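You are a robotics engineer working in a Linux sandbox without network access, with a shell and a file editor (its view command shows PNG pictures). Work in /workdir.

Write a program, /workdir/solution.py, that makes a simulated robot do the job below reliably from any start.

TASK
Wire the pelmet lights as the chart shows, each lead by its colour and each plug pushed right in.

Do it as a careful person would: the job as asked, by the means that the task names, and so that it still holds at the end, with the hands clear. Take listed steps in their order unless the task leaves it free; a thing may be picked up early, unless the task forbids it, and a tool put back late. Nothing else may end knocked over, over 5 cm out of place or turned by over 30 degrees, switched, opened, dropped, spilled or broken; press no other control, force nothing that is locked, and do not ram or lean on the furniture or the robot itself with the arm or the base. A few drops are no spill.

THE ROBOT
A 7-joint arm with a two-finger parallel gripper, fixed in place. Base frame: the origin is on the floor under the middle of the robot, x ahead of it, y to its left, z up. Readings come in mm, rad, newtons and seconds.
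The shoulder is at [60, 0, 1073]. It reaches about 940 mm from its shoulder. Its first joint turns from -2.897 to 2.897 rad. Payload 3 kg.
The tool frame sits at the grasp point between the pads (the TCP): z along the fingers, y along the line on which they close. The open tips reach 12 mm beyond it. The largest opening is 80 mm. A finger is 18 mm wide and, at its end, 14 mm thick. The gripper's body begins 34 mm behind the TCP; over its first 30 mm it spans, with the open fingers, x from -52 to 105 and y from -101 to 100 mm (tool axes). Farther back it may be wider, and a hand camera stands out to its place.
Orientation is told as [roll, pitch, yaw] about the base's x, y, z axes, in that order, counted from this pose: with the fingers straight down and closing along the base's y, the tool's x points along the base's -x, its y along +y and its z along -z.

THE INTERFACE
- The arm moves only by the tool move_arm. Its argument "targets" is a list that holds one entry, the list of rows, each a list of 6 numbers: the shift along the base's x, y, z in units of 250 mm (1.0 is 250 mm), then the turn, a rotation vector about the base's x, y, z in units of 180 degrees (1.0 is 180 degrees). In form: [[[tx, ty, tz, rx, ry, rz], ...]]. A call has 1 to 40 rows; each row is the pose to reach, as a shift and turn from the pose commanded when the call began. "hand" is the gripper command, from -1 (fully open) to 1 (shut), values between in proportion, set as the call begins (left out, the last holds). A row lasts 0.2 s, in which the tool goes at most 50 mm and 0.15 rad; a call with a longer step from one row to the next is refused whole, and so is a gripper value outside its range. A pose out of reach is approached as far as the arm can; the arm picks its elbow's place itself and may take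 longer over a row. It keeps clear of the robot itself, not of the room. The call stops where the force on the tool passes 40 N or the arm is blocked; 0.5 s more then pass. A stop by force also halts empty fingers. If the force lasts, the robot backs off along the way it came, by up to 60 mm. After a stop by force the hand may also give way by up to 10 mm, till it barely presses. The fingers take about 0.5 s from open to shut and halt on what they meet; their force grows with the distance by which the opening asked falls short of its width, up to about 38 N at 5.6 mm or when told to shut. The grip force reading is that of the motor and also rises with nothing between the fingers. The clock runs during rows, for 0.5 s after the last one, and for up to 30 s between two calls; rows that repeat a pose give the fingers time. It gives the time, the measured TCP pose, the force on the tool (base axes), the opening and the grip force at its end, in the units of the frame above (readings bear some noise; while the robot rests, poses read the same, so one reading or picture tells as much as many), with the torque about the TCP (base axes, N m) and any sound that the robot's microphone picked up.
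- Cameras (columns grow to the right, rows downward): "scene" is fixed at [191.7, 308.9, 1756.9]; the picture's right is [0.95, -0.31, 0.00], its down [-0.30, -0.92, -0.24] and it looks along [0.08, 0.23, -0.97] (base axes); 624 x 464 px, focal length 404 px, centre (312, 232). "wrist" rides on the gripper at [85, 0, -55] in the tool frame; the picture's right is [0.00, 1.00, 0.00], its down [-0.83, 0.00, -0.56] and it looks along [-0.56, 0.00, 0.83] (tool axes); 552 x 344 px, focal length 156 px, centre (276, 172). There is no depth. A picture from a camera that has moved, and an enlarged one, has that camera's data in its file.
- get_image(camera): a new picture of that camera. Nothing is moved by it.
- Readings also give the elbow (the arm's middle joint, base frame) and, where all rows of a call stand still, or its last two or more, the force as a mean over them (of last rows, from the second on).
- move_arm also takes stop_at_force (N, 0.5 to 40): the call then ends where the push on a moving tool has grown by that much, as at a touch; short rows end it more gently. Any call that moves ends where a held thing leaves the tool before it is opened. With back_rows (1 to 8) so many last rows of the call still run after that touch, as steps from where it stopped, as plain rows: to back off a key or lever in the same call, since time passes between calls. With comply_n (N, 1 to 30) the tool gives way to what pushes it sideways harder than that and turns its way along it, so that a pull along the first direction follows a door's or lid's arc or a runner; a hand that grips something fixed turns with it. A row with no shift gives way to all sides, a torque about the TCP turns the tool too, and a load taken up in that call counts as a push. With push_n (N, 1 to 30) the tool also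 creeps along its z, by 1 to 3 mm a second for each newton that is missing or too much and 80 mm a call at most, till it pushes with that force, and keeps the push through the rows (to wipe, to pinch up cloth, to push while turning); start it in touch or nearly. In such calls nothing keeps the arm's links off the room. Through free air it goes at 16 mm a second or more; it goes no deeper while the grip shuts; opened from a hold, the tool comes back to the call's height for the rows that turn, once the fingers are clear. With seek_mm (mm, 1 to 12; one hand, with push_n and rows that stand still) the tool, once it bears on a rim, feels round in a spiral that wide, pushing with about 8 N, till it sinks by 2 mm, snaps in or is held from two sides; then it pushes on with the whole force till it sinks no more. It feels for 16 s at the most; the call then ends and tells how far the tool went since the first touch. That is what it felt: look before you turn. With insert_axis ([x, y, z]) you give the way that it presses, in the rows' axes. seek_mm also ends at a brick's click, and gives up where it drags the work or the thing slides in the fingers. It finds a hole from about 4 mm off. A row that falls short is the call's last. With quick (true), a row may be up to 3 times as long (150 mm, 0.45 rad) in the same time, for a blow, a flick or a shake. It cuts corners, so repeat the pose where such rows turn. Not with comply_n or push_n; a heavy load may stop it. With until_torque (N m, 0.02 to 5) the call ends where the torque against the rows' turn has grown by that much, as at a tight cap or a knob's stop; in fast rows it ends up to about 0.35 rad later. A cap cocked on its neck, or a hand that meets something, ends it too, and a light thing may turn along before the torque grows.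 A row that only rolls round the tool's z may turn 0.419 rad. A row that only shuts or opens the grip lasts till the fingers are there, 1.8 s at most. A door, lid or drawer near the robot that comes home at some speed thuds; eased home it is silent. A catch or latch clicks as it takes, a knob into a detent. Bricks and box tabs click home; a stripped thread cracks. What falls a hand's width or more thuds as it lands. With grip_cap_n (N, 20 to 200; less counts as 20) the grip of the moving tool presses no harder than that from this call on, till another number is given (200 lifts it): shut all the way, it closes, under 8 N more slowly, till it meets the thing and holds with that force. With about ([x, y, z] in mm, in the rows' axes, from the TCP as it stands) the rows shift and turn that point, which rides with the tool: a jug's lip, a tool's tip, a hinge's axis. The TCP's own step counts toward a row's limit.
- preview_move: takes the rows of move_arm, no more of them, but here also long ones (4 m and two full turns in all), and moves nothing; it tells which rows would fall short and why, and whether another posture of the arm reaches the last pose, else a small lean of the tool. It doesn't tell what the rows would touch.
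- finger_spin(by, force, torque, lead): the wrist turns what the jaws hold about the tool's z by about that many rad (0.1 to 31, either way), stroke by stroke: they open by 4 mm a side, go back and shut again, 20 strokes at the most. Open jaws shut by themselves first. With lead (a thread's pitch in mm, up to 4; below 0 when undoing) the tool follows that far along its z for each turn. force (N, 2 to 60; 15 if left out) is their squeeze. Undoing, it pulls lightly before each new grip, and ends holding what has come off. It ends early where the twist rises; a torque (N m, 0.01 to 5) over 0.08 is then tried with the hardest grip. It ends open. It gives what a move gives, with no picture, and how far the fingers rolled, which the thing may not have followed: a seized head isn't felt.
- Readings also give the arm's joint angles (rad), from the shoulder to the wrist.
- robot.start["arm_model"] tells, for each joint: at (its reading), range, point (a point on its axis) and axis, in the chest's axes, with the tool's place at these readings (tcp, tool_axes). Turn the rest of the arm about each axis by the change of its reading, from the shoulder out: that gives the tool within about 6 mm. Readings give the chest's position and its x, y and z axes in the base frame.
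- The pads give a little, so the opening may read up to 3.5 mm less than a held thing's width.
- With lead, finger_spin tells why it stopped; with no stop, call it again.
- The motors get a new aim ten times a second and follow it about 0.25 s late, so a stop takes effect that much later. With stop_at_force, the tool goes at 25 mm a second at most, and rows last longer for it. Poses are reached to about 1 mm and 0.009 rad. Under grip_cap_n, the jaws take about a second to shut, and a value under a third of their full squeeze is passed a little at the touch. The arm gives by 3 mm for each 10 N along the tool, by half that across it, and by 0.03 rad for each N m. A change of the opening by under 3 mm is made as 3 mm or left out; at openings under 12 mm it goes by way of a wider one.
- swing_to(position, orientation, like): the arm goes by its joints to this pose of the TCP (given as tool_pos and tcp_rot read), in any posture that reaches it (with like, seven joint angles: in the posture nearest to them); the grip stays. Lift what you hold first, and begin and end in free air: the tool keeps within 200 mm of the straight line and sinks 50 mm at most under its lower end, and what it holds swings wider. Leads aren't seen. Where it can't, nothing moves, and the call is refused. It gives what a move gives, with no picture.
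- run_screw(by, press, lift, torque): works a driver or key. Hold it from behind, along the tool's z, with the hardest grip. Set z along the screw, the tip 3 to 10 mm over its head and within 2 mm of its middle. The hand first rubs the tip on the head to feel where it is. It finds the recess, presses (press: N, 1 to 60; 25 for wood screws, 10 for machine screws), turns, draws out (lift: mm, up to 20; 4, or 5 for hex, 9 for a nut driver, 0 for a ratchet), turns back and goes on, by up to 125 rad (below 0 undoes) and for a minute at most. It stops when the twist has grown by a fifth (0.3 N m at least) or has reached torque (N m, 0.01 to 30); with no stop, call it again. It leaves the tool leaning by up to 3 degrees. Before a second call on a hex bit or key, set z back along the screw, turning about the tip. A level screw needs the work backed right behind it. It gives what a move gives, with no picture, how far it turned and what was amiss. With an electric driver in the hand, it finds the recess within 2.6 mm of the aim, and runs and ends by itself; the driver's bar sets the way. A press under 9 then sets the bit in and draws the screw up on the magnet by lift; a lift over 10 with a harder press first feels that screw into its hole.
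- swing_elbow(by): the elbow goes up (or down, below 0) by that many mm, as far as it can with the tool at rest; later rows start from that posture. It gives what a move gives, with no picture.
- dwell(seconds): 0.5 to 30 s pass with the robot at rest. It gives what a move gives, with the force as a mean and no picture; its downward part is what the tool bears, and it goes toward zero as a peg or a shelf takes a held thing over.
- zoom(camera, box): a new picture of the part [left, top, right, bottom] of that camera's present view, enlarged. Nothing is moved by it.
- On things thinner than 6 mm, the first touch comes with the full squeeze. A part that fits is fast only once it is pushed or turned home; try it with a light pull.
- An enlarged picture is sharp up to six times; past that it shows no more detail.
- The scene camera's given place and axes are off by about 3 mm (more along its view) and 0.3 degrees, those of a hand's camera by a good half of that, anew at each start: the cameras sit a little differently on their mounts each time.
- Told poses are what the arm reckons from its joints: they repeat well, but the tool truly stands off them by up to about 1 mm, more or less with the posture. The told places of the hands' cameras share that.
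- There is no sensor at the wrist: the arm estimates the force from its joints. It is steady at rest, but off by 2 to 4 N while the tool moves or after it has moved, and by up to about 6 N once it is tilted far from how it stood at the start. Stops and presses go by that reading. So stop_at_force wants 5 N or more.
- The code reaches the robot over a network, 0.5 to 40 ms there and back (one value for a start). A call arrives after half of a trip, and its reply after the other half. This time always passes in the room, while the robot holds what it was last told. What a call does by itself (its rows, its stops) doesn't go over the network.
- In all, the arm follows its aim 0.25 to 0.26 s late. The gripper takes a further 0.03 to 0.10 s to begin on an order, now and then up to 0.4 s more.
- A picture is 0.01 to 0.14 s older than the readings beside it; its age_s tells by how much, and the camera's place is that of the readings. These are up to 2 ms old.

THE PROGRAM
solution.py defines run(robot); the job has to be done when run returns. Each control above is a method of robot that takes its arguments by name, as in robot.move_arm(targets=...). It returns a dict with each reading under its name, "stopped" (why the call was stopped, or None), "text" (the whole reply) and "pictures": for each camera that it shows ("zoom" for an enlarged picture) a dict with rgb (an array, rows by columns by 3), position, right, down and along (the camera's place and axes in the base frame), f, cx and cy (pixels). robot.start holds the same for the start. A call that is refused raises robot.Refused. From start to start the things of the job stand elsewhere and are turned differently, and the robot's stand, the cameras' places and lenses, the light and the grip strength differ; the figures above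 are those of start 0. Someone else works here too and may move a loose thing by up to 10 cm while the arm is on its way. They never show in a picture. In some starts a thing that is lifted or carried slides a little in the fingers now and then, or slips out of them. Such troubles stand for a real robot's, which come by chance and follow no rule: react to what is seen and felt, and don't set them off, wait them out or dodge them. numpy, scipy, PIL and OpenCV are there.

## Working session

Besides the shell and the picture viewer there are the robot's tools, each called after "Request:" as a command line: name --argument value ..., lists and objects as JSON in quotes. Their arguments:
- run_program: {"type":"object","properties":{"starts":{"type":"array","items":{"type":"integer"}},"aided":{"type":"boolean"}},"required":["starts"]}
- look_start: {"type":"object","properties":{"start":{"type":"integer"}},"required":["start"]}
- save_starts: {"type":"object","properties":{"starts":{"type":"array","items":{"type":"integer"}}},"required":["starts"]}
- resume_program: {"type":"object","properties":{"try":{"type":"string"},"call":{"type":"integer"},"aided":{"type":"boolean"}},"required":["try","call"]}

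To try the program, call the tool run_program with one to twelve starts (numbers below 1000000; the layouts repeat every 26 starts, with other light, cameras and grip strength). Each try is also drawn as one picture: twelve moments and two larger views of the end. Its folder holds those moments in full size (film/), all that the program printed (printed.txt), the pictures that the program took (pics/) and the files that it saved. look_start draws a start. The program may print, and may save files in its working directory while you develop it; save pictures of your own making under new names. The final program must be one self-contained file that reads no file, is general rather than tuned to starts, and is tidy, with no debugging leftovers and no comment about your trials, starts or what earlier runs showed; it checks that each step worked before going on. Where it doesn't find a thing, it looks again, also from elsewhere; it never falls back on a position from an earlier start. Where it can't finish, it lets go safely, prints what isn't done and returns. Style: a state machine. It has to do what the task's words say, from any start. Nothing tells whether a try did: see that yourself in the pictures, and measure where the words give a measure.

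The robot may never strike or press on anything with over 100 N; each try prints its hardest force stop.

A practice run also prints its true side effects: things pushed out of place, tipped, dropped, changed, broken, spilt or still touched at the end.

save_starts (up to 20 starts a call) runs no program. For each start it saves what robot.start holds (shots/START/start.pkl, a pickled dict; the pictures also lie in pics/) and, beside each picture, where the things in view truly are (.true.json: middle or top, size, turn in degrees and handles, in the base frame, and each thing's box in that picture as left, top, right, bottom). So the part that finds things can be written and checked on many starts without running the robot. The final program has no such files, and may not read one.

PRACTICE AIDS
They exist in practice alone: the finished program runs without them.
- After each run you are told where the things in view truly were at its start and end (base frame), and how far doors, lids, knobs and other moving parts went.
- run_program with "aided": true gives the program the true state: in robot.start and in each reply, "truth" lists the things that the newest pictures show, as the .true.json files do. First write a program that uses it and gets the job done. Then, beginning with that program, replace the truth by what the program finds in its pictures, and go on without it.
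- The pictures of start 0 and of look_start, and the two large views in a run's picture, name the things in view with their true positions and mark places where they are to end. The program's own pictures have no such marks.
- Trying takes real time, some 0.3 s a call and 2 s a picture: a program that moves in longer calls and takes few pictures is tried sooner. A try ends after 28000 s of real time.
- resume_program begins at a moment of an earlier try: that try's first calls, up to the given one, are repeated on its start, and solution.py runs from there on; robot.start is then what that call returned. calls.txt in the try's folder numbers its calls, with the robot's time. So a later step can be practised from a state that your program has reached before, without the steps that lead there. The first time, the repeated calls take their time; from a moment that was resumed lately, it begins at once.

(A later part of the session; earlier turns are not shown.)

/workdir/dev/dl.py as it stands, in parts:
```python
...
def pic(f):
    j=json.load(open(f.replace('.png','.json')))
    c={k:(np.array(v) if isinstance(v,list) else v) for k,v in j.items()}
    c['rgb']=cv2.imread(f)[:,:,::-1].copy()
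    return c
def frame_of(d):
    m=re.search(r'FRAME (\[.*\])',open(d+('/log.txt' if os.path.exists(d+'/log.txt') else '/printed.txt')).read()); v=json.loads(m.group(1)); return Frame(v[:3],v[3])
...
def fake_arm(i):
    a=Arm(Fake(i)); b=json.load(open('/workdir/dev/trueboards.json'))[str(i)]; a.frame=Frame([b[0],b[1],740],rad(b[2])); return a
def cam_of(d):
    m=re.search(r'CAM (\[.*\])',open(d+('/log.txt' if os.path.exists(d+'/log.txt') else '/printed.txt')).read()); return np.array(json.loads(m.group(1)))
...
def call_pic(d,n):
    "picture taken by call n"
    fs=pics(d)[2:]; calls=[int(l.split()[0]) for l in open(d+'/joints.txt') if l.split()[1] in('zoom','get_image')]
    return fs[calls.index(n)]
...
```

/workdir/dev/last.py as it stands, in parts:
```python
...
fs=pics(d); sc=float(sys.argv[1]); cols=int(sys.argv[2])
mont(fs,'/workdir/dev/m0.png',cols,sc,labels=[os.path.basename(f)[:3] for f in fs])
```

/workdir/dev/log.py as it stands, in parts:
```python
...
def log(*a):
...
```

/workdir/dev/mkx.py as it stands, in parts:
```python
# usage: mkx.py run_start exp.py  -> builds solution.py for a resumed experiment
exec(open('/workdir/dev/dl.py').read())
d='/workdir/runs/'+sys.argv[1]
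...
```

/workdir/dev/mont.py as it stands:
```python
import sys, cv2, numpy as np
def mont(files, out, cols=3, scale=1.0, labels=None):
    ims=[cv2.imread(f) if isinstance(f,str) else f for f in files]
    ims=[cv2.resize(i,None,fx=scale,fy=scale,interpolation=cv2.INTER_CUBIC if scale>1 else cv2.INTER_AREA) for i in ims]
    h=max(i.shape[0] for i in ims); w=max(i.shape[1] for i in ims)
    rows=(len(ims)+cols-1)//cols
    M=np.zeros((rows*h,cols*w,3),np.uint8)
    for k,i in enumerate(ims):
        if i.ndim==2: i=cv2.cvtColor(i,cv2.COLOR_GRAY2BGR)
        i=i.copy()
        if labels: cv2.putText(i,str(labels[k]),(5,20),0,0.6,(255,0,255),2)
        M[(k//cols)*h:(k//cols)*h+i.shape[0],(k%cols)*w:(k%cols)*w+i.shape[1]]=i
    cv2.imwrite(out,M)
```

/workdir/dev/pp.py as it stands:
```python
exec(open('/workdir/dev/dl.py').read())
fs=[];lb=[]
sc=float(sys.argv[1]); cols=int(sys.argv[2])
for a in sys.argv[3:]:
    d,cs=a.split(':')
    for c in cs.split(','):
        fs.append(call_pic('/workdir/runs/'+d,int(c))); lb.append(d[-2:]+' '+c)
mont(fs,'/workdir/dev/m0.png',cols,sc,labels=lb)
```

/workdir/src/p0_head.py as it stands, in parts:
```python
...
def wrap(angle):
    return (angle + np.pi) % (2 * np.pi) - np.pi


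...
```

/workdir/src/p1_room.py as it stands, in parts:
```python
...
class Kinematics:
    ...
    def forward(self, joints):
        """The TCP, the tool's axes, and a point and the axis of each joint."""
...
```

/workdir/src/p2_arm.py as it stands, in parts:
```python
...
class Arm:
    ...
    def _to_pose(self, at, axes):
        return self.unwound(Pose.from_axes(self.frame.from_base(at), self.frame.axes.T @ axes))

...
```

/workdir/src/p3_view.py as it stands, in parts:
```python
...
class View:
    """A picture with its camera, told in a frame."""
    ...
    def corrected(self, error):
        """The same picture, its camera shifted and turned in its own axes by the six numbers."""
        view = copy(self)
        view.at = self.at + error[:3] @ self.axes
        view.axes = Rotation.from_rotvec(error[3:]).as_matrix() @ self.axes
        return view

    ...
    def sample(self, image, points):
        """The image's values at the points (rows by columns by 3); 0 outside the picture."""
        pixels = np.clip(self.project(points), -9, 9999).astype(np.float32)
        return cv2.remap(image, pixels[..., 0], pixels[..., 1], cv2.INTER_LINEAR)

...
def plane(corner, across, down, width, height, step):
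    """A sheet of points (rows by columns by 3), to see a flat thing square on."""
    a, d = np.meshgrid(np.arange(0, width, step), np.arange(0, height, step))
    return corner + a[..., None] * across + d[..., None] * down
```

Request:
run_program --starts '[2,6,10,11,16,17,21,22]' --aided true

```text
start 2: the program ran to its end; ended at 773 s after 363 calls; force stops 0; side effects: none; picture: runs/027_start2/film.png
truly, at the start (base frame, mm): black lead middle [562.0, 521.0, 744.0]; black plug middle [403.0, 536.0, 747.0], turned -26.0 degrees; black plug middle [414.0, 580.0, 747.0], turned -46.0 degrees; red lead middle [150.0, 315.0, 726.0]; red plug middle [290.0, 385.0, 747.0], turned 28.0 degrees; red plug middle [262.0, 422.0, 747.0], turned -27.0 degrees; blue lead middle [517.0, 484.0, 743.0]; blue plug middle [395.0, 382.0, 747.0], turned -62.0 degrees; blue plug middle [370.0, 421.0, 747.0], turned -81.0 degrees; yellow lead middle [89.0, 483.0, 743.0]; yellow plug middle [248.0, 478.0, 747.0], turned -86.0 degrees; yellow plug middle [243.0, 524.0, 747.0], turned 120.0 degrees
truly, at the end (base frame, mm): black lead middle [205.0, 484.0, 759.0]; black plug middle [256.0, 620.0, 790.0], turned 74.0 degrees; black plug middle [165.0, 620.0, 790.0], turned 141.0 degrees; red lead middle [408.0, 473.0, 768.0]; red plug middle [510.0, 620.0, 790.0], turned -57.0 degrees; red plug middle [302.0, 620.0, 790.0], turned -96.0 degrees; blue lead middle [226.0, 513.0, 768.0]; blue plug middle [15.0, 620.0, 790.0], turned 27.0 degrees; blue plug middle [348.0, 619.0, 790.0], turned 167.0 degrees; yellow lead middle [495.0, 498.0, 774.0]; yellow plug middle [394.0, 620.0, 790.0], turned 78.0 degrees; yellow plug middle [635.0, 620.0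, 790.0], turned -178.0 degrees; wiring chart middle [325.0, 809.0, 1013.0], turned 0.0 degrees; heart board middle [845.0, 525.0, 824.0], turned 0.0 degrees; fir board middle [845.0, 465.0, 824.0], turned 0.0 degrees; heart board middle [845.0, 585.0, 824.0], turned 0.0 degrees
All leads are wired as the chart shows, and each plug is right in.

start 6: the program ran to its end; ended at 858 s after 395 calls; force stops 0; side effects: none; picture: runs/027_start6/film.png
truly, at the start (base frame, mm): black lead middle [667.0, 498.0, 744.0]; black plug middle [511.0, 501.0, 747.0], turned -16.0 degrees; black plug middle [512.0, 552.0, 747.0], turned 141.0 degrees; red lead middle [177.0, 388.0, 743.0]; red plug middle [326.0, 332.0, 747.0], turned 89.0 degrees; red plug middle [336.0, 377.0, 747.0], turned -101.0 degrees; blue lead middle [574.0, 483.0, 743.0]; blue plug middle [448.0, 391.0, 747.0], turned 87.0 degrees; blue plug middle [422.0, 430.0, 747.0], turned 128.0 degrees; yellow lead middle [139.0, 492.0, 743.0]; yellow plug middle [298.0, 486.0, 747.0], turned -86.0 degrees; yellow plug middle [293.0, 531.0, 747.0], turned 119.0 degrees; wiring chart middle [367.0, 757.0, 1013.0], turned 0.0 degrees
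truly, at the end (base frame, mm): black lead middle [279.0, 424.0, 775.0]; black plug middle [215.0, 569.0, 790.0], turned 180.0 degrees; black plug middle [306.0, 570.0, 790.0], turned 128.0 degrees; red lead middle [482.0, 431.0, 760.0]; red plug middle [560.0, 570.0, 790.0], turned 179.0 degrees; red plug middle [352.0, 570.0, 790.0], turned 68.0 degrees; blue lead middle [233.0, 437.0, 768.0]; blue plug middle [65.0, 570.0, 790.0], turned 30.0 degrees; blue plug middle [398.0, 570.0, 790.0], turned 51.0 degrees; yellow lead middle [565.0, 426.0, 758.0]; yellow plug middle [685.0, 570.0, 790.0], turned -174.0 degrees; yellow plug middle [444.0, 570.0, 790.0], turned -67.0 degrees; wiring chart middle [367.0, 757.0, 1013.0], turned 0.0 degrees; heart board middle [895.0, 475.0, 824.0], turned 0.0 degrees; fir board middle [895.0, 415.0, 824.0], turned 0.0 degrees; heart board middle [895.0, 535.0, 824.0], turned 0.0 degrees
All leads are wired as the chart shows, and each plug is right in.

start 10: the program ran to its end; ended at 804 s after 374 calls; force stops 1, the hardest at 42 N; side effects: none; picture: runs/027_start10/film.png
truly, at the start (base frame, mm): black lead middle [520.0, 467.0, 744.0]; black plug middle [365.0, 505.0, 747.0], turned -122.0 degrees; black plug middle [382.0, 548.0, 747.0], turned -97.0 degrees; red lead middle [133.0, 327.0, 736.0]; red plug middle [279.0, 388.0, 747.0], turned -25.0 degrees; red plug middle [256.0, 427.0, 747.0], turned -67.0 degrees; blue lead middle [605.0, 396.0, 743.0]; blue plug middle [444.0, 384.0, 747.0], turned -176.0 degrees; blue plug middle [452.0, 428.0, 747.0], turned -24.0 degrees; yellow lead middle [97.0, 487.0, 743.0]; yellow plug middle [256.0, 488.0, 747.0], turned -84.0 degrees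; yellow plug middle [249.0, 534.0, 747.0], turned 122.0 degrees
truly, at the end (base frame, mm): black lead middle [193.0, 469.0, 756.0]; black plug middle [165.0, 620.0, 790.0], turned 84.0 degrees; black plug middle [256.0, 620.0, 790.0], turned 137.0 degrees; red lead middle [411.0, 472.0, 759.0]; red plug middle [510.0, 620.0, 790.0], turned -46.0 degrees; red plug middle [302.0, 620.0, 790.0], turned -157.0 degrees; blue lead middle [186.0, 509.0, 762.0]; blue plug middle [348.0, 620.0, 790.0], turned 102.0 degrees; blue plug middle [15.0, 620.0, 790.0], turned 61.0 degrees; yellow lead middle [512.0, 476.0, 764.0]; yellow plug middle [394.0, 620.0, 790.0], turned -63.0 degrees; yellow plug middle [635.0, 619.0, 790.0], turned 130.0 degrees; wiring chart middle [325.0, 809.0, 1013.0], turned 0.0 degrees
All leads are wired as the chart shows, and each plug is right in.

start 11: the program ran to its end; ended at 906 s after 423 calls; force stops 8, the hardest at 61 N; side effects: none; picture: runs/027_start11/film.png
truly, at the start (base frame, mm): black lead middle [43.0, -705.0, 743.0]; black plug middle [175.0, -617.0, 747.0], turned 143.0 degrees; black plug middle [195.0, -658.0, 747.0], turned -63.0 degrees; red lead middle [272.0, -230.0, 742.0]; red plug middle [219.0, -381.0, 747.0], turned 163.0 degrees; red plug middle [264.0, -389.0, 747.0], turned 164.0 degrees; blue lead middle [-83.0, -676.0, 743.0]; blue plug middle [19.0, -554.0, 747.0], turned 123.0 degrees; blue plug middle [50.0, -589.0, 747.0], turned 137.0 degrees; yellow lead middle [337.0, -398.0, 743.0]; yellow plug middle [239.0, -528.0, 747.0], turned 79.0 degrees; yellow plug middle [283.0, -539.0, 747.0], turned 78.0 degrees; wiring chart middle [413.0, -731.0, 1013.0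], turned -135.0 degrees
truly, at the end (base frame, mm): black lead middle [237.0, -431.0, 763.0]; black plug middle [392.0, -484.0, 790.0], turned -114.0 degrees; black plug middle [328.0, -549.0, 790.0], turned -131.0 degrees; red lead middle [124.0, -544.0, 775.0]; red plug middle [295.0, -581.0, 790.0], turned -71.0 degrees; red plug middle [148.0, -728.0, 790.0], turned -150.0 degrees; blue lead middle [290.0, -401.0, 765.0]; blue plug middle [498.0, -378.0, 790.0], turned -65.0 degrees; blue plug middle [263.0, -613.0, 790.0], turned 44.0 degrees; yellow lead middle [56.0, -650.0, 779.0]; yellow plug middle [60.0, -816.0, 790.0], turned -135.0 degrees; yellow plug middle [230.0, -646.0, 790.0], turned -135.0 degrees; wiring chart middle [413.0, -731.0, 1013.0], turned -135.0 degrees; heart board middle [-156.0, -898.0, 824.0], turned -135.0 degrees; fir board middle [-198.0, -856.0, 824.0], turned -135.0 degrees; heart board middle [-113.0, -940.0, 824.0], turned -135.0 degrees
All leads are wired as the chart shows, and each plug is right in.

start 16: the program ran to its end; ended at 851 s after 400 calls; force stops 1, the hardest at 56 N; side effects: none; picture: runs/027_start16/film.png
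truly, at the start (base frame, mm): black lead middle [550.0, 396.0, 745.0]; black plug middle [404.0, 440.0, 747.0], turned -24.0 degrees; black plug middle [410.0, 482.0, 747.0], turned 72.0 degrees; red lead middle [132.0, 368.0, 743.0]; red plug middle [289.0, 342.0, 747.0], turned 100.0 degrees; red plug middle [290.0, 388.0, 747.0], turned -90.0 degrees; blue lead middle [535.0, 357.0, 743.0]; blue plug middle [374.0, 324.0, 747.0], turned 158.0 degrees; blue plug middle [382.0, 369.0, 747.0], turned 80.0 degrees; yellow lead middle [105.0, 476.0, 743.0]; yellow plug middle [258.0, 521.0, 747.0], turned -68.0 degrees; yellow plug middle [239.0, 563.0, 747.0], turned 138.0 degrees
truly, at the end (base frame, mm): black lead middle [194.0, 428.0, 757.0]; black plug middle [256.0, 570.0, 790.0], turned 1.0 degrees; black plug middle [165.0, 570.0, 790.0], turned -70.0 degrees; red lead middle [390.0, 422.0, 772.0]; red plug middle [302.0, 570.0, 790.0], turned 0.0 degrees; red plug middle [510.0, 570.0, 790.0], turned -153.0 degrees; blue lead middle [180.0, 439.0, 772.0]; blue plug middle [348.0, 570.0, 790.0], turned -22.0 degrees; blue plug middle [15.0, 570.0, 790.0], turned 140.0 degrees; yellow lead middle [470.0, 448.0, 783.0]; yellow plug middle [635.0, 568.0, 789.0], turned -116.0 degrees; yellow plug middle [394.0, 570.0, 790.0], turned 0.0 degrees; wiring chart middle [330.0, 756.0, 1013.0], turned 1.0 degrees
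All leads are wired as the chart shows, and each plug is right in.

start 17: the program ran to its end; ended at 1160 s after 549 calls; force stops 4, the hardest at 57 N; side effects: none; picture: runs/027_start17/film.png
truly, at the start (base frame, mm): black lead middle [528.0, 546.0, 743.0]; black plug middle [369.0, 550.0, 747.0], turned -72.0 degrees; black plug middle [376.0, 595.0, 747.0], turned 82.0 degrees; red lead middle [29.0, 531.0, 743.0]; red plug middle [151.0, 428.0, 747.0], turned 110.0 degrees; red plug middle [175.0, 467.0, 747.0], turned -117.0 degrees; blue lead middle [565.0, 405.0, 743.0]; blue plug middle [405.0, 409.0, 747.0], turned -109.0 degrees; blue plug middle [413.0, 454.0, 747.0], turned -94.0 degrees; yellow lead middle [155.0, 480.0, 747.0]; yellow plug middle [310.0, 453.0, 747.0], turned -168.0 degrees; yellow plug middle [311.0, 498.0, 747.0], turned -162.0 degrees
truly, at the end (base frame, mm): black lead middle [216.0, 468.0, 755.0]; black plug middle [165.0, 620.0, 789.0], turned 84.0 degrees; black plug middle [256.0, 620.0, 790.0], turned 85.0 degrees; red lead middle [360.0, 515.0, 773.0]; red plug middle [302.0, 620.0, 790.0], turned -6.0 degrees; red plug middle [510.0, 618.0, 790.0], turned 98.0 degrees; blue lead middle [171.0, 508.0, 768.0]; blue plug middle [15.0, 619.0, 789.0], turned 114.0 degrees; blue plug middle [348.0, 620.0, 790.0], turned 110.0 degrees; yellow lead middle [508.0, 474.0, 760.0]; yellow plug middle [635.0, 620.0, 790.0], turned -41.0 degrees; yellow plug middle [394.0, 620.0, 790.0], turned -76.0 degrees; wiring chart middle [325.0, 809.0, 1013.0], turned 0.0 degrees; heart board middle [845.0, 525.0, 824.0], turned 0.0 degrees; fir board middle [845.0, 465.0, 824.0], turned 0.0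 degrees; heart board middle [845.0, 585.0, 824.0], turned 0.0 degrees
All leads are wired as the chart shows, and each plug is right in.

start 21: the program ran to its end; ended at 1014 s after 479 calls; force stops 0; side effects: none; picture: runs/027_start21/film.png
truly, at the start (base frame, mm): black lead middle [524.0, 549.0, 743.0]; black plug middle [383.0, 622.0, 747.0], turned -81.0 degrees; black plug middle [409.0, 660.0, 747.0], turned 125.0 degrees; red lead middle [-46.0, 539.0, 743.0]; red plug middle [99.0, 473.0, 747.0], turned 84.0 degrees; red plug middle [112.0, 517.0, 747.0], turned -105.0 degrees; blue lead middle [449.0, 497.0, 743.0]; blue plug middle [295.0, 475.0, 747.0], turned -80.0 degrees; blue plug middle [289.0, 521.0, 747.0], turned -102.0 degrees; yellow lead middle [142.0, 653.0, 743.0]; yellow plug middle [285.0, 583.0, 747.0], turned -110.0 degrees; yellow plug middle [299.0, 626.0, 747.0], turned 95.0 degrees; wiring chart middle [275.0, 859.0, 1013.0], turned 0.0 degrees
truly, at the end (base frame, mm): black lead middle [195.0, 546.0, 758.0]; black plug middle [206.0, 670.0, 790.0], turned 13.0 degrees; black plug middle [115.0, 669.0, 790.0], turned 0.0 degrees; red lead middle [310.0, 555.0, 763.0]; red plug middle [460.0, 670.0, 790.0], turned 131.0 degrees; red plug middle [252.0, 670.0, 790.0], turned 28.0 degrees; blue lead middle [186.0, 588.0, 774.0]; blue plug middle [-35.0, 669.0, 790.0], turned -132.0 degrees; blue plug middle [298.0, 670.0, 789.0], turned 0.0 degrees; yellow lead middle [464.0, 526.0, 758.0]; yellow plug middle [585.0, 670.0, 790.0], turned -175.0 degrees; yellow plug middle [344.0, 670.0, 790.0], turned -68.0 degrees; wiring chart middle [275.0, 859.0, 1013.0], turned 0.0 degrees
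All leads are wired as the chart shows, and each plug is right in.

start 22: the program ran to its end; ended at 1048 s after 497 calls; force stops 5, the hardest at 58 N; side effects: none; picture: runs/027_start22/film.png
truly, at the start (base frame, mm): black lead middle [685.0, 131.0, 743.0]; black plug middle [563.0, 233.0, 747.0], turned -111.0 degrees; black plug middle [597.0, 264.0, 747.0], turned 43.0 degrees; red lead middle [332.0, 359.0, 745.0]; red plug middle [374.0, 205.0, 747.0], turned -156.0 degrees; red plug middle [416.0, 225.0, 747.0], turned -168.0 degrees; blue lead middle [589.0, 56.0, 743.0]; blue plug middle [472.0, 164.0, 747.0], turned -150.0 degrees; blue plug middle [508.0, 193.0, 747.0], turned -136.0 degrees; yellow lead middle [404.0, 374.0, 743.0]; yellow plug middle [552.0, 316.0, 747.0], turned -98.0 degrees; yellow plug middle [563.0, 361.0, 747.0], turned -127.0 degrees; wiring chart middle [731.0, 483.0, 1013.0], turned -45.0 degrees
truly, at the end (base frame, mm): black lead middle [507.0, 334.0, 778.0]; black plug middle [483.0, 462.0, 790.0], turned 95.0 degrees; black plug middle [548.0, 399.0, 790.0], turned 135.0 degrees; red lead middle [553.0, 186.0, 766.0]; red plug middle [728.0, 219.0, 790.0], turned 116.0 degrees; red plug middle [581.0, 366.0, 790.0], turned -123.0 degrees; blue lead middle [427.0, 375.0, 776.0]; blue plug middle [378.0, 569.0, 790.0], turned 147.0 degrees; blue plug middle [613.0, 334.0, 790.0], turned -28.0 degrees; yellow lead middle [632.0, 138.0, 762.0]; yellow plug middle [816.0, 131.0, 790.0], turned 4.0 degrees; yellow plug middle [646.0, 301.0, 790.0], turned 135.0 degrees; wiring chart middle [731.0, 483.0, 1013.0], turned -45.0 degrees; heart board middle [898.0, -85.0, 824.0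], turned -45.0 degrees; fir board middle [856.0, -127.0, 824.0], turned -45.0 degrees; heart board middle [940.0, -42.0, 824.0], turned -45.0 degrees
All leads are wired as the chart shows, and each plug is right in.
```

```bash
cd /workdir; cat > dev/sm.sh <<'EOF'
#!/bin/bash
for d in runs/$1_start*; do echo "== $d surveys $(grep -c SURVEY $d/log.txt)"; grep -E "TROUBLE|SHAKE|PRESS|nothing|came out|   < " $d/log.txt | grep -v "as was ask \['heard: snap'\]" | cut -c1-${2:-150}; grep gaps $d/log.txt | tail -1 | sed 's/np.float64//g; s/[()]//g'; done
EOF
chmod +x dev/sm.sh; dev/sm.sh 027
```

```text
== runs/027_start10 surveys 13
[295]    < stopped in row 9: the force on the tool passed its limit at 42 N (the  ['heard: snap'] [2.0, 0.0, -3.6]
[356] PRESS 5
[374] gaps {0: 0.0, 1: 0.0, 2: 0.0, 3: 0.0, 4: 0.0, 5: 0.0, 6: 0.0, 7: 0.0}
== runs/027_start11 surveys 14
[95] TROUBLE stopped in row 11: the force on the tool changed by as much as was asked; the commanded pose now lies on the row's line, as far along as 
[101]    < the force on the tool passed its limit at 61 N (the readings are from  [] [5.7, -18.4, -22.2]
[102]    < stopped in row 8: the force on the tool passed its limit at 41 N (the  [] [9.5, 2.2, -15.0]
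[102] TROUBLE stopped in row 8: the force on the tool passed its limit at 41 N (the readings are from after the stop); the commanded pose is now the m
[104]    < stopped in row 4: the force on the tool passed its limit at 48 N (the  [] [6.5, -0.3, -15.3]
[106]    < the force on the tool passed its limit at 51 N (the readings are from  [] [-0.1, -10.4, -13.9]
[107]    < stopped in row 7: the force on the tool passed its limit at 40 N (the  [] [8.8, 1.5, -15.6]
[107] TROUBLE stopped in row 7: the force on the tool passed its limit at 40 N (the readings are from after the stop); the commanded pose is now the m
[109]    < stopped in row 4: the force on the tool passed its limit at 49 N (the  [] [6.8, -0.3, -14.5]
[111]    < the force on the tool passed its limit at 56 N (the readings are from  [] [2.1, -15.0, -21.7]
[112] TROUBLE the arm fell short
[114]    < stopped in row 2: the force on the tool passed its limit at 50 N (the  [] [9.8, 0.4, -15.6]
[116]    <  ['heard: pop, pop'] [1.1, 0.0, 0.6]
[117]    <  ['heard: thud'] [0.2, 0.8, -1.2]
[278] SHAKE
[423] gaps {0: 0.0, 1: 0.0, 2: 0.0, 3: 0.0, 4: 0.0, 5: 0.0, 6: 0.0, 7: 0.0}
== runs/027_start16 surveys 13
[69]    < stopped in row 8: the force on the tool passed its limit at 56 N (the  [] [17.7, 6.6, -7.3]
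[69] TROUBLE stopped in row 8: the force on the tool passed its limit at 56 N (the readings are from after the stop); the commanded pose is now the me
[400] gaps {0: 0.0, 1: 0.0, 2: 0.0, 3: 0.0, 4: 0.0, 5: 0.0, 6: 0.0, 7: 0.0}
== runs/027_start17 surveys 22
[110]    < stopped in row 10: the force on the tool passed its limit at 42 N (the ['heard: snap'] [-2.8, -2.9, -0.8]
[270] TROUBLE stopped in row 9: the force on the tool changed by as much as was asked; the commanded pose now lies on the row's line, as far along as 
[310] SHAKE
[356] TROUBLE the red plug is not where it was seen
[371] TROUBLE the red plug is not where it was seen
[409]    <  ['heard: thud'] [-0.7, -0.4, 0.3]
[410] SHAKE
[446]    < stopped in row 9: the force on the tool passed its limit at 42 N (the  [] [-1.4, -3.7, 2.1]
[468]    < stopped in row 3: the force on the tool passed its limit at 57 N (the  [] [13.2, 8.9, -7.3]
[468] TROUBLE stopped in row 3: the force on the tool passed its limit at 57 N (the readings are from after the stop); the commanded pose is now the m
[509] TROUBLE the red plug is not where it was seen
[540]    < stopped in row 9: the force on the tool passed its limit at 41 N (the  [] [-2.1, -5.7, 1.6]
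[549] gaps {0: 0.25, 1: 0.0, 2: 0.0, 3: 0.0, 4: 0.0, 5: 0.0, 6: 0.0, 7: 0.0}
== runs/027_start2 surveys 12
[363] gaps {0: 0.0, 1: 0.0, 2: 0.0, 3: 0.0, 4: 0.0, 5: 0.0, 6: 0.0, 7: 0.0}
== runs/027_start21 surveys 18
[261] TROUBLE the black plug is not where it was seen
[312] TROUBLE the black lead is not where it was seen
[328] TROUBLE the black lead is not where it was seen
[445]    <  ['heard: thud'] [-0.6, -0.3, -0.2]
[479] gaps {0: 0.0, 1: 0.0, 2: 0.0, 3: 0.0, 4: 0.25, 5: 0.0, 6: 0.0, 7: 0.0}
== runs/027_start22 surveys 21
[65]    < stopped in row 10: the force on the tool passed its limit at 45 N (the [] [-4.3, 10.3, -7.9]
[65] TROUBLE stopped in row 10: the force on the tool passed its limit at 45 N (the readings are from after the stop); the commanded pose is now the m
[71]    < the force on the tool passed its limit at 58 N (the readings are from  [] [-5.3, 12.0, -3.3]
[77] SHAKE
[86]    <  ['heard: thud'] [-1.0, 0.1, 0.0]
[87] SHAKE
[97] PRESS 1
[126]    < stopped in row 7: the force on the tool passed its limit at 54 N (the  [] [-7.9, 12.3, -4.9]
[126] TROUBLE stopped in row 7: the force on the tool passed its limit at 54 N (the readings are from after the stop); the commanded pose is now the m
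[143] TROUBLE the black plug is not where it was seen
[183] PRESS 2
[189]    < stopped in row 9: the force on the tool passed its limit at 40 N (the  [] [-4.0, -3.5, 3.9]
[300] TROUBLE the red plug is not where it was seen
[365]    < stopped in row 9: the force on the tool passed its limit at 41 N (the  [] [-2.9, -0.7, 2.5]
[377] TROUBLE the red plug is not where it was seen
[392] TROUBLE the red plug lies out of reach
[497] gaps {0: 0.0, 1: 1.0, 2: 0.0, 3: 0.0, 4: 0.0, 5: 0.0, 6: 0.0, 7: 0.0}
== runs/027_start6 surveys 14
[197] SHAKE
[198]    <  ['heard: thud'] [0.5, -0.3, -1.8]
[395] gaps {0: 0.0, 1: 0.25, 2: 0.0, 3: 0.0, 4: 0.0, 5: 0.0, 6: 0.0, 7: 0.0}
```

```bash
cd /workdir && cat > dev/rg.sh <<'EOF'
#!/bin/bash
# usage: rg.sh run_start from to [width]
grep -vE "option|FRAME|CAM|\['blue|SURVEY|strays|gaps|lies|truth" /workdir/runs/$1/log.txt | awk -F'[][]' -v a=$2 -v b=$3 '$2>=a && $2<=b' | sed -E 's/the force on the tool //; s/\(the readings.*\); the commanded.*//' | cut -c1-${4:-130}
EOF
chmod +x dev/rg.sh; dev/rg.sh 027_start11 55 125; echo; dev/rg.sh 027_start16 55 80; echo; dev/rg.sh 027_start17 455 475; echo; dev/rg.sh 027_start22 50 130
```

```text
[57] PLAN yellow (-22.6,-205.3,13.6 h169 l25 r0) slack 0.00 twist 0.00 False to 5
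[60] hover yellow(-27.2,-204.9,7.0 h170 p0.0) 0.91 2.03
[62] hover yellow(-27.1,-205.1,7.0 h170 p0.0) 0.91 0.53
[65] shut 13.30 0.20
[74] held (5.0,0.8,-7.1 h0 p0.5) tip [29.0, 0.8, -6.9] hole [-0.2, 0.0, 0.5]
[76]    < stopped in row 20: changed by as much as was ask ['heard: snap'] [-1.6, 0.5, -0.4]
[76] pressed 22 True [0.5, 12.9, -0.4] 24.41
[77] pressed 34 True [0.6, 13.0, -0.5] 24.18
[86] spot [-320.0, -150.0, 7.0] 180.00 hang 603.00 shift False
[86] PLAN black (87.4,-78.1,13.6 h111 l25 r0) slack 0.00 twist -35.00 False to None
[89] hover black(87.2,-74.9,9.0 h153 p-10.0) 0.91 2.04
[91] hover black(86.6,-72.6,7.0 h160 p0.0) 0.89 2.11
[94] shut 13.30 1.40
[101]    < passed its limit at 61 N (the readings are from  [] [5.7, -18.4, -22.2]
[102]    < stopped in row 8: passed its limit at 41 N (the  [] [9.5, 2.2, -15.0]
[102] TROUBLE stopped in row 8: passed its limit at 41 N 
[104]    < stopped in row 4: passed its limit at 48 N (the  [] [6.5, -0.3, -15.3]
[106]    < passed its limit at 51 N (the readings are from  [] [-0.1, -10.4, -13.9]
[107]    < stopped in row 7: passed its limit at 40 N (the  [] [8.8, 1.5, -15.6]
[107] TROUBLE stopped in row 7: passed its limit at 40 N 
[109]    < stopped in row 4: passed its limit at 49 N (the  [] [6.8, -0.3, -14.5]
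[111]    < passed its limit at 56 N (the readings are from  [] [2.1, -15.0, -21.7]
[112] TROUBLE the arm fell short
[114]    < stopped in row 2: passed its limit at 50 N (the  [] [9.8, 0.4, -15.6]
[116]    <  ['heard: pop, pop'] [1.1, 0.0, 0.6]
[117]    <  ['heard: thud'] [0.2, 0.8, -1.2]
[122] spot [-20.0, -170.0, 7.0] 0.60
[122] PLAN yellow (227.7,-131.0,13.6 h25 l25 r0) slack 0.00 twist 0.00 False to 7
[125] hover yellow(232.8,-126.6,7.0 h25 p0.0) 0.91 1.86

[56] spot [-140.0, -150.0, 7.0] 180.00 hang 138.00 shift False
[56] PLAN yellow (0.1,-163.6,12.0 h-174 l0 r0) slack 138.00 twist 0.00 False to None
[62] cable off by [0.4, -3.3, 49.7] 1
[65] shut 2.60 -0.10
[69]    < stopped in row 8: passed its limit at 56 N (the  [] [17.7, 6.6, -7.3]
[69] TROUBLE stopped in row 8: passed its limit at 56 N 

[460] cable off by [0.2, 2.3, 7.2] 1
[463] shut 2.30 -0.58
[468]    < stopped in row 3: passed its limit at 57 N (the  [] [13.2, 8.9, -7.3]
[468] TROUBLE stopped in row 3: passed its limit at 57 N 

[54] spot [300.0, -150.0, 7.0] 0.00 hang 252.00 shift False
[54] PLAN black (13.7,-194.5,12.0 h24 l0 r0) slack 252.00 twist 0.00 False to None
[60] cable off by [-0.1, 0.3, 10.1] 1
[63] shut 2.50 -0.67
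[65]    < stopped in row 10: passed its limit at 45 N (the [] [-4.3, 10.3, -7.9]
[65] TROUBLE stopped in row 10: passed its limit at 45 N 
[71]    < passed its limit at 58 N (the readings are from  [] [-5.3, 12.0, -3.3]
[77] SHAKE
[86]    <  ['heard: thud'] [-1.0, 0.1, 0.0]
[87] SHAKE
[97] PRESS 1
[100] shut 13.20 0.73
[101] pressed 22 False [-1.6, 8.6, 0.9] 24.58
[102] pressed 34 False [-1.7, 8.8, 0.6] 24.24
[104] pressed 22 False [-1.7, 8.8, 0.7] 24.12
[105] pressed 34 False [-1.6, 8.9, 0.4] 24.12
[113] spot [300.0, -150.0, 7.0] 0.00 hang 174.00 shift False
[113] PLAN black (108.1,-46.6,14.7 h66 l25 r0) slack 174.00 twist 0.00 False to None
[119] cable off by [12.5, -5.6, 42.1] 1
[122] shut 2.10 -0.21
[124] SWING (105.2,-160.0,250.8 h45 l28 r0) [-1.11, -0.386, 1.532, 2.492, 0.618, 0.276, -0.063] [0.3, -0.0, -0.0, 2.5, -0.6, 0.3, 
[126]    < stopped in row 7: passed its limit at 54 N (the  [] [-7.9, 12.3, -4.9]
[126] TROUBLE stopped in row 7: passed its limit at 54 N 
```

```bash
cd /workdir && cat > dev/svn.py <<'EOF'
# svn.py cols run:call ...  -> the surveys' middle/nearest raw maps (plain) that end at the given calls
exec(open('/workdir/dev/dl.py').read())
ims=[]
for a in sys.argv[2:]:
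    run,cs=a.split(':'); d='/workdir/runs/'+run; F=frame_of(d); ce=cam_of(d)
    zs=[int(l.split()[0]) for l in open(d+'/joints.txt') if l.split()[1]=='zoom']
    for c in cs.split(','):
        i=zs.index(int(c)); V=[View(pic(call_pic(d,z)),F).corrected(ce) for z in zs[i-2:i+1]]
        M=plane(np.array([-470.,-350,3]),X,Y,920,470,1.4)
        nearest=np.argmin([np.abs(M[...,0]-v.at[0]) for v in V],0); o=np.zeros(M.shape,np.uint8)
        for n,v in enumerate(V): o[nearest==n]=np.clip(v.sample(v.rgb,M)*1.5,0,255)[nearest==n]
        o=o[::-1,:,::-1].copy(); cv2.putText(o,run[9:]+' '+c,(5,20),0,0.6,(255,0,255),2); ims.append(o)
cols=int(sys.argv[1]); ims+=[ims[0]*0]*(-len(ims)%cols)
cv2.imwrite('/workdir/dev/m0.png',np.vstack([np.hstack(ims[r:r+cols]) for r in range(0,len(ims),cols)]))
EOF
for s in 11 16 17 22; do grep SURVEY runs/027_start$s/log.txt | cut -d']' -f1 | tr -d '[' | tr '\n' ' '; echo; done; python3 dev/svn.py 2 027_start11:86,122 027_start16:56 027_start17:454 027_start22:54,113
```

```text
22 57 86 122 156 185 218 248 278 288 323 355 391 423 
22 56 81 111 154 183 214 247 276 305 347 370 400 
21 55 84 120 143 173 207 230 260 282 310 320 351 366 381 410 420 454 480 504 519 549 
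21 54 77 87 97 113 138 153 183 201 235 266 297 310 345 374 388 402 432 468 497 
```

View /workdir/dev/m0.png

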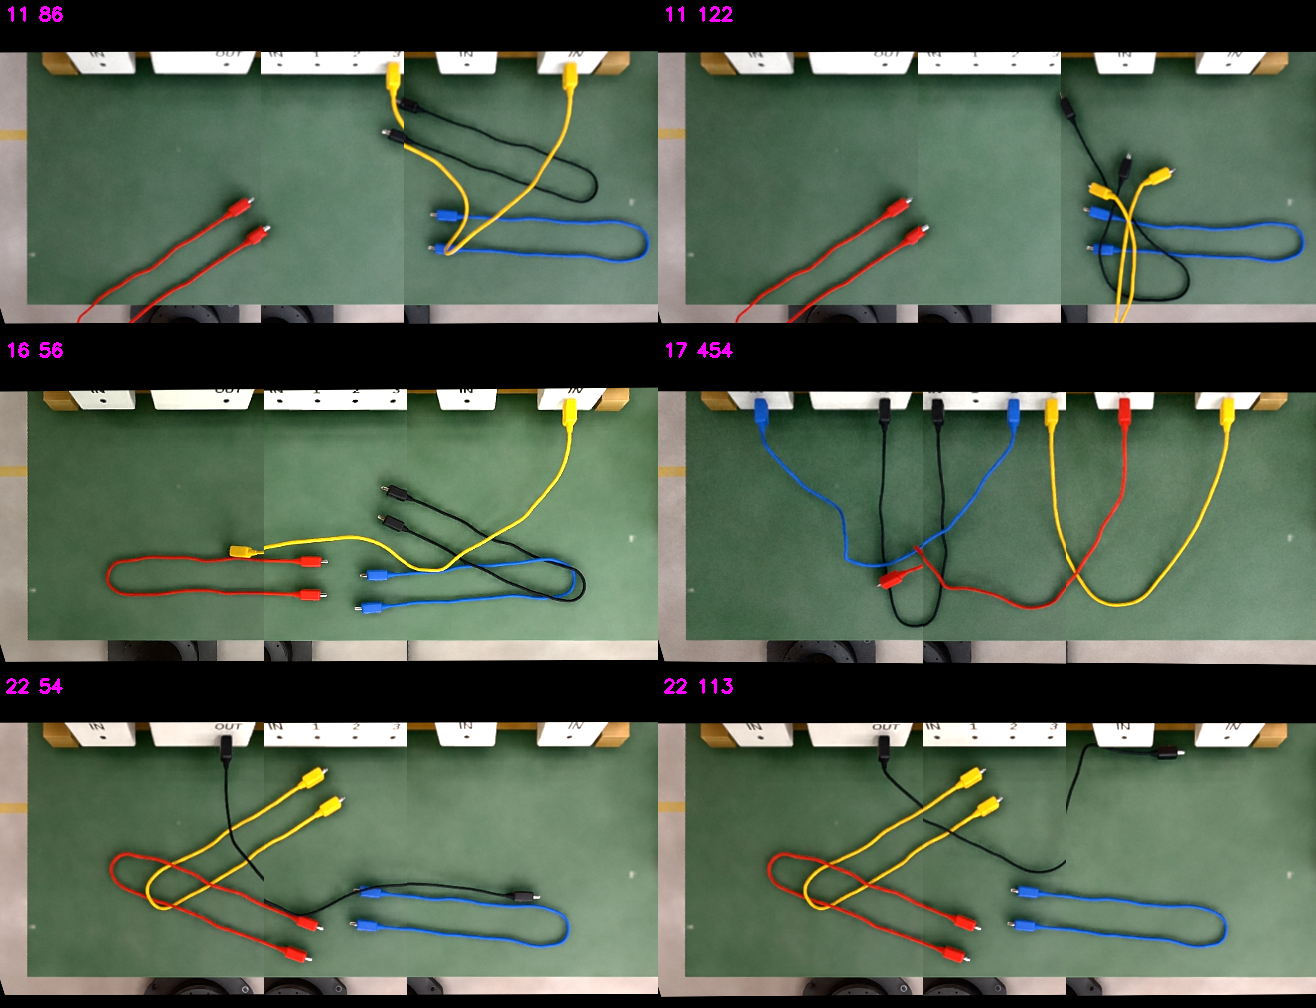

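```bash
cd /workdir && python3 dev/pp.py 0.9 2 027_start11:89,91 && sed -n 92,120p runs/027_start11/joints.txt | cut -c1-120 | head -0; python3 - <<'EOF'
exec(open('/workdir/dev/dl.py').read())
def hand_track(run,a,b):
    d='/workdir/runs/'+run; arm=fake_arm(int(run.split('start')[1])%26); arm.frame=frame_of(d)
    for l in open(d+'/joints.txt'):
        n=int(l.split()[0]); m=re.search(r'\[.*\]',l)
        if a<=n<=b and m:
            tcp,tool,_,_=arm.kinematics.forward(np.array(json.loads(m[0]))); p=arm._to_pose(tcp,tool)
            print(n,l.split()[1],np.round(p.at),np.degrees([wrap(p.heading),p.lean,p.roll]).round())
hand_track('027_start11',93,118)
EOF
```

```text
93 move_arm [ 90. -77.  15.] [125.  26.  -0.]
94 move_arm [ 90. -77.  15.] [125.  26.  -0.]
95 move_arm [ 184. -138.  252.] [93. 30. -0.]
96 move_arm [ 186. -127.   34.] [90. 25. -0.]
97 move_arm [ 185. -127.   18.] [90. 25. -0.]
98 move_arm [ 185. -127.   18.] [90. 25. -0.]
99 move_arm [ 186. -127.   54.] [90. 25. -0.]
100 move_arm [ 185. -131.  171.] [90. 25. -0.]
101 swing_to [ 150. -170.  256.] [91. 33.  4.]
102 move_arm [ 185. -118.  270.] [ 91. -15.   1.]
103 move_arm [ 186. -118.  271.] [ 91. -15.   1.]
104 move_arm [ 177. -115.  275.] [ 91. -15.   3.]
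105 move_arm [ 176. -129.  274.] [ 91. -15.   3.]
106 swing_to [ 151. -144.  271.] [97. 22.  7.]
107 move_arm [ 182. -117.  273.] [ 91. -15.   2.]
108 move_arm [ 183. -118.  274.] [ 91. -15.   2.]
109 move_arm [ 176. -114.  278.] [ 92. -15.   3.]
110 move_arm [ 175. -130.  274.] [ 92. -15.   3.]
111 swing_to [ 151. -144.  277.] [97. 23.  7.]
112 move_arm [ 189. -119.  280.] [ 90. -16.   1.]
113 move_arm [ 189. -119.  280.] [ 90. -16.   1.]
114 move_arm [ 184. -117.  277.] [ 91. -16.   2.]
115 move_arm [ 183. -130.  275.] [ 91. -16.   2.]
116 swing_to [ 152. -192.  305.] [90. 33.  0.]
117 move_arm [ 198. -119.  286.] [ 90. -16.   0.]
```

View /workdir/dev/m0.png

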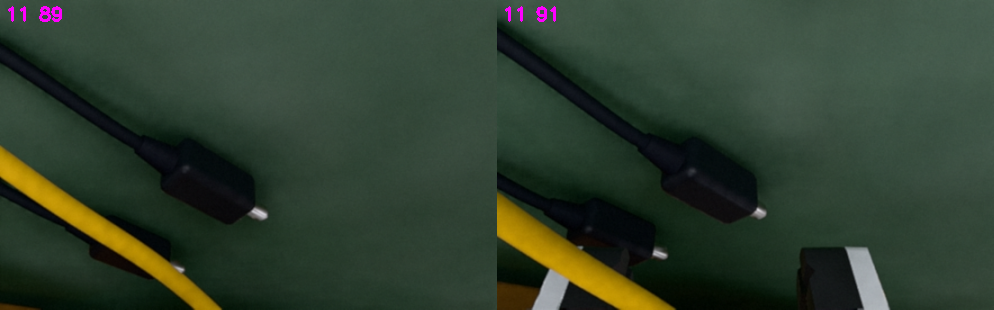

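```bash
cd /workdir && cat > dev/ops.py <<'EOF'
import re,sys,glob
for pre in sys.argv[1:]:
  for d in sorted(glob.glob(f'/workdir/runs/{pre}_start*')):
    ops=[]
    for l in open(d+'/log.txt'):
        n=l[1:l.index(']')]
        m=re.search(r'PLAN (\w+) .*slack ([\d.]+) twist ([-\d.]+) \w+ to (\w+)',l)
        if m: ops.append({'black':'K','red':'R','blue':'B','yellow':'Y'}[m[1]]+(m[4] if m[4]!='None' else '>p' if float(m[2])==0 else f'>{float(m[2]):.0f}'))
        elif 'PRESS' in l: ops.append('press'+l.split()[-1])
        elif 'TROUBLE' in l and ops: ops[-1]+='!'+('seen' if 'seen' in l else 'reach' if 'reach' in l else 'snag' if 'asked' in l else 'FORCE' if 'limit' in l else l.split('TROUBLE')[1].strip()[:22].replace(' ','_'))+'@'+n
        elif 'SHAKE' in l and ops: ops[-1]+='~hook@'+n
        elif 'thud' in l and ops: ops[-1]+='~thud@'+n
        elif 'pop' in l and ops: ops[-1]+='~POP@'+n
        elif 'nothing' in l: ops.append('IDLE@'+n)
    print(d.split('/')[-1],' '.join(ops))
EOF
python3 dev/ops.py 022 027
```

```text
022_start1 K1 K2 Y7 Y>90 Y5 B4 B>90 B0!seen@232 B0 R>114 R6!the_arm_fell_short@317 R6 R>66 R3!reach@400 R3!reach@413 R>42~thud@445~hook@446 R3
022_start15 K1 K>54 K2!seen@81 K2 Y>42 Y>42 B>42 B4 B0 Y7 Y5!seen@306 Y5 R>186 R6 R3
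022_start3 K1 K2!seen@61 K2!seen@77 K>42 K2 B0 B4!seen@185 B4 Y>42 R>p R6!reach@298 R>42 R>66 Y7 Y5 R6 R>54 R3
022_start5 Y7 Y>66 Y>42 Y5 K>66 B>114 B0 B>42 B4 K>p R6!reach@310 R>42 R6 R3 K1 K2
027_start10 K1 K>42 K2 B0 B4 R6 R3 Y>66 Y7 Y>p Y5 press5
027_start11 Y7 Y5 K>p!snag@95!FORCE@102!FORCE@107!the_arm_fell_short@112~POP@116~thud@117 Y7 Y5 R6 R3 K>156~hook@278 B0 B4 K1 K2
027_start16 Y7 Y>138!FORCE@69 Y5 R6 R3 K>42 K1 K2 B>p B0 B>42 B4
027_start17 K1 K2 Y7 Y>42 Y5 B0 B>54 B4 R>30!snag@270 R>168~hook@310 R>54 R6!seen@356 R6!seen@371 R>126~thud@409~hook@410 R6 R>120!FORCE@468 R>42 R3!seen@509 R3
027_start2 Y7 Y5 K>54 B0 B>60 B4 R6 R3 K1 K>42 K2
027_start21 Y7 Y5 K>42 R>p R>p R6 R3 K>66 K1!seen@261 K1 K>117!seen@312 K>123!seen@328 K>84 K2 B0 B>p~thud@445 B4
027_start22 K1 K>252!FORCE@65~hook@77~thud@86~hook@87 press1 K>174!FORCE@126 K2!seen@143 K2 press2 B4 B0 Y>138 R6!seen@300 Y7 Y5 R6!seen@377 R6!reach@392 R>p R6 R3
027_start6 K>66 Y7 Y>60 Y5 K1 K>126~hook@197~thud@198 K2 B0 B4 R>42 R6 R3
```

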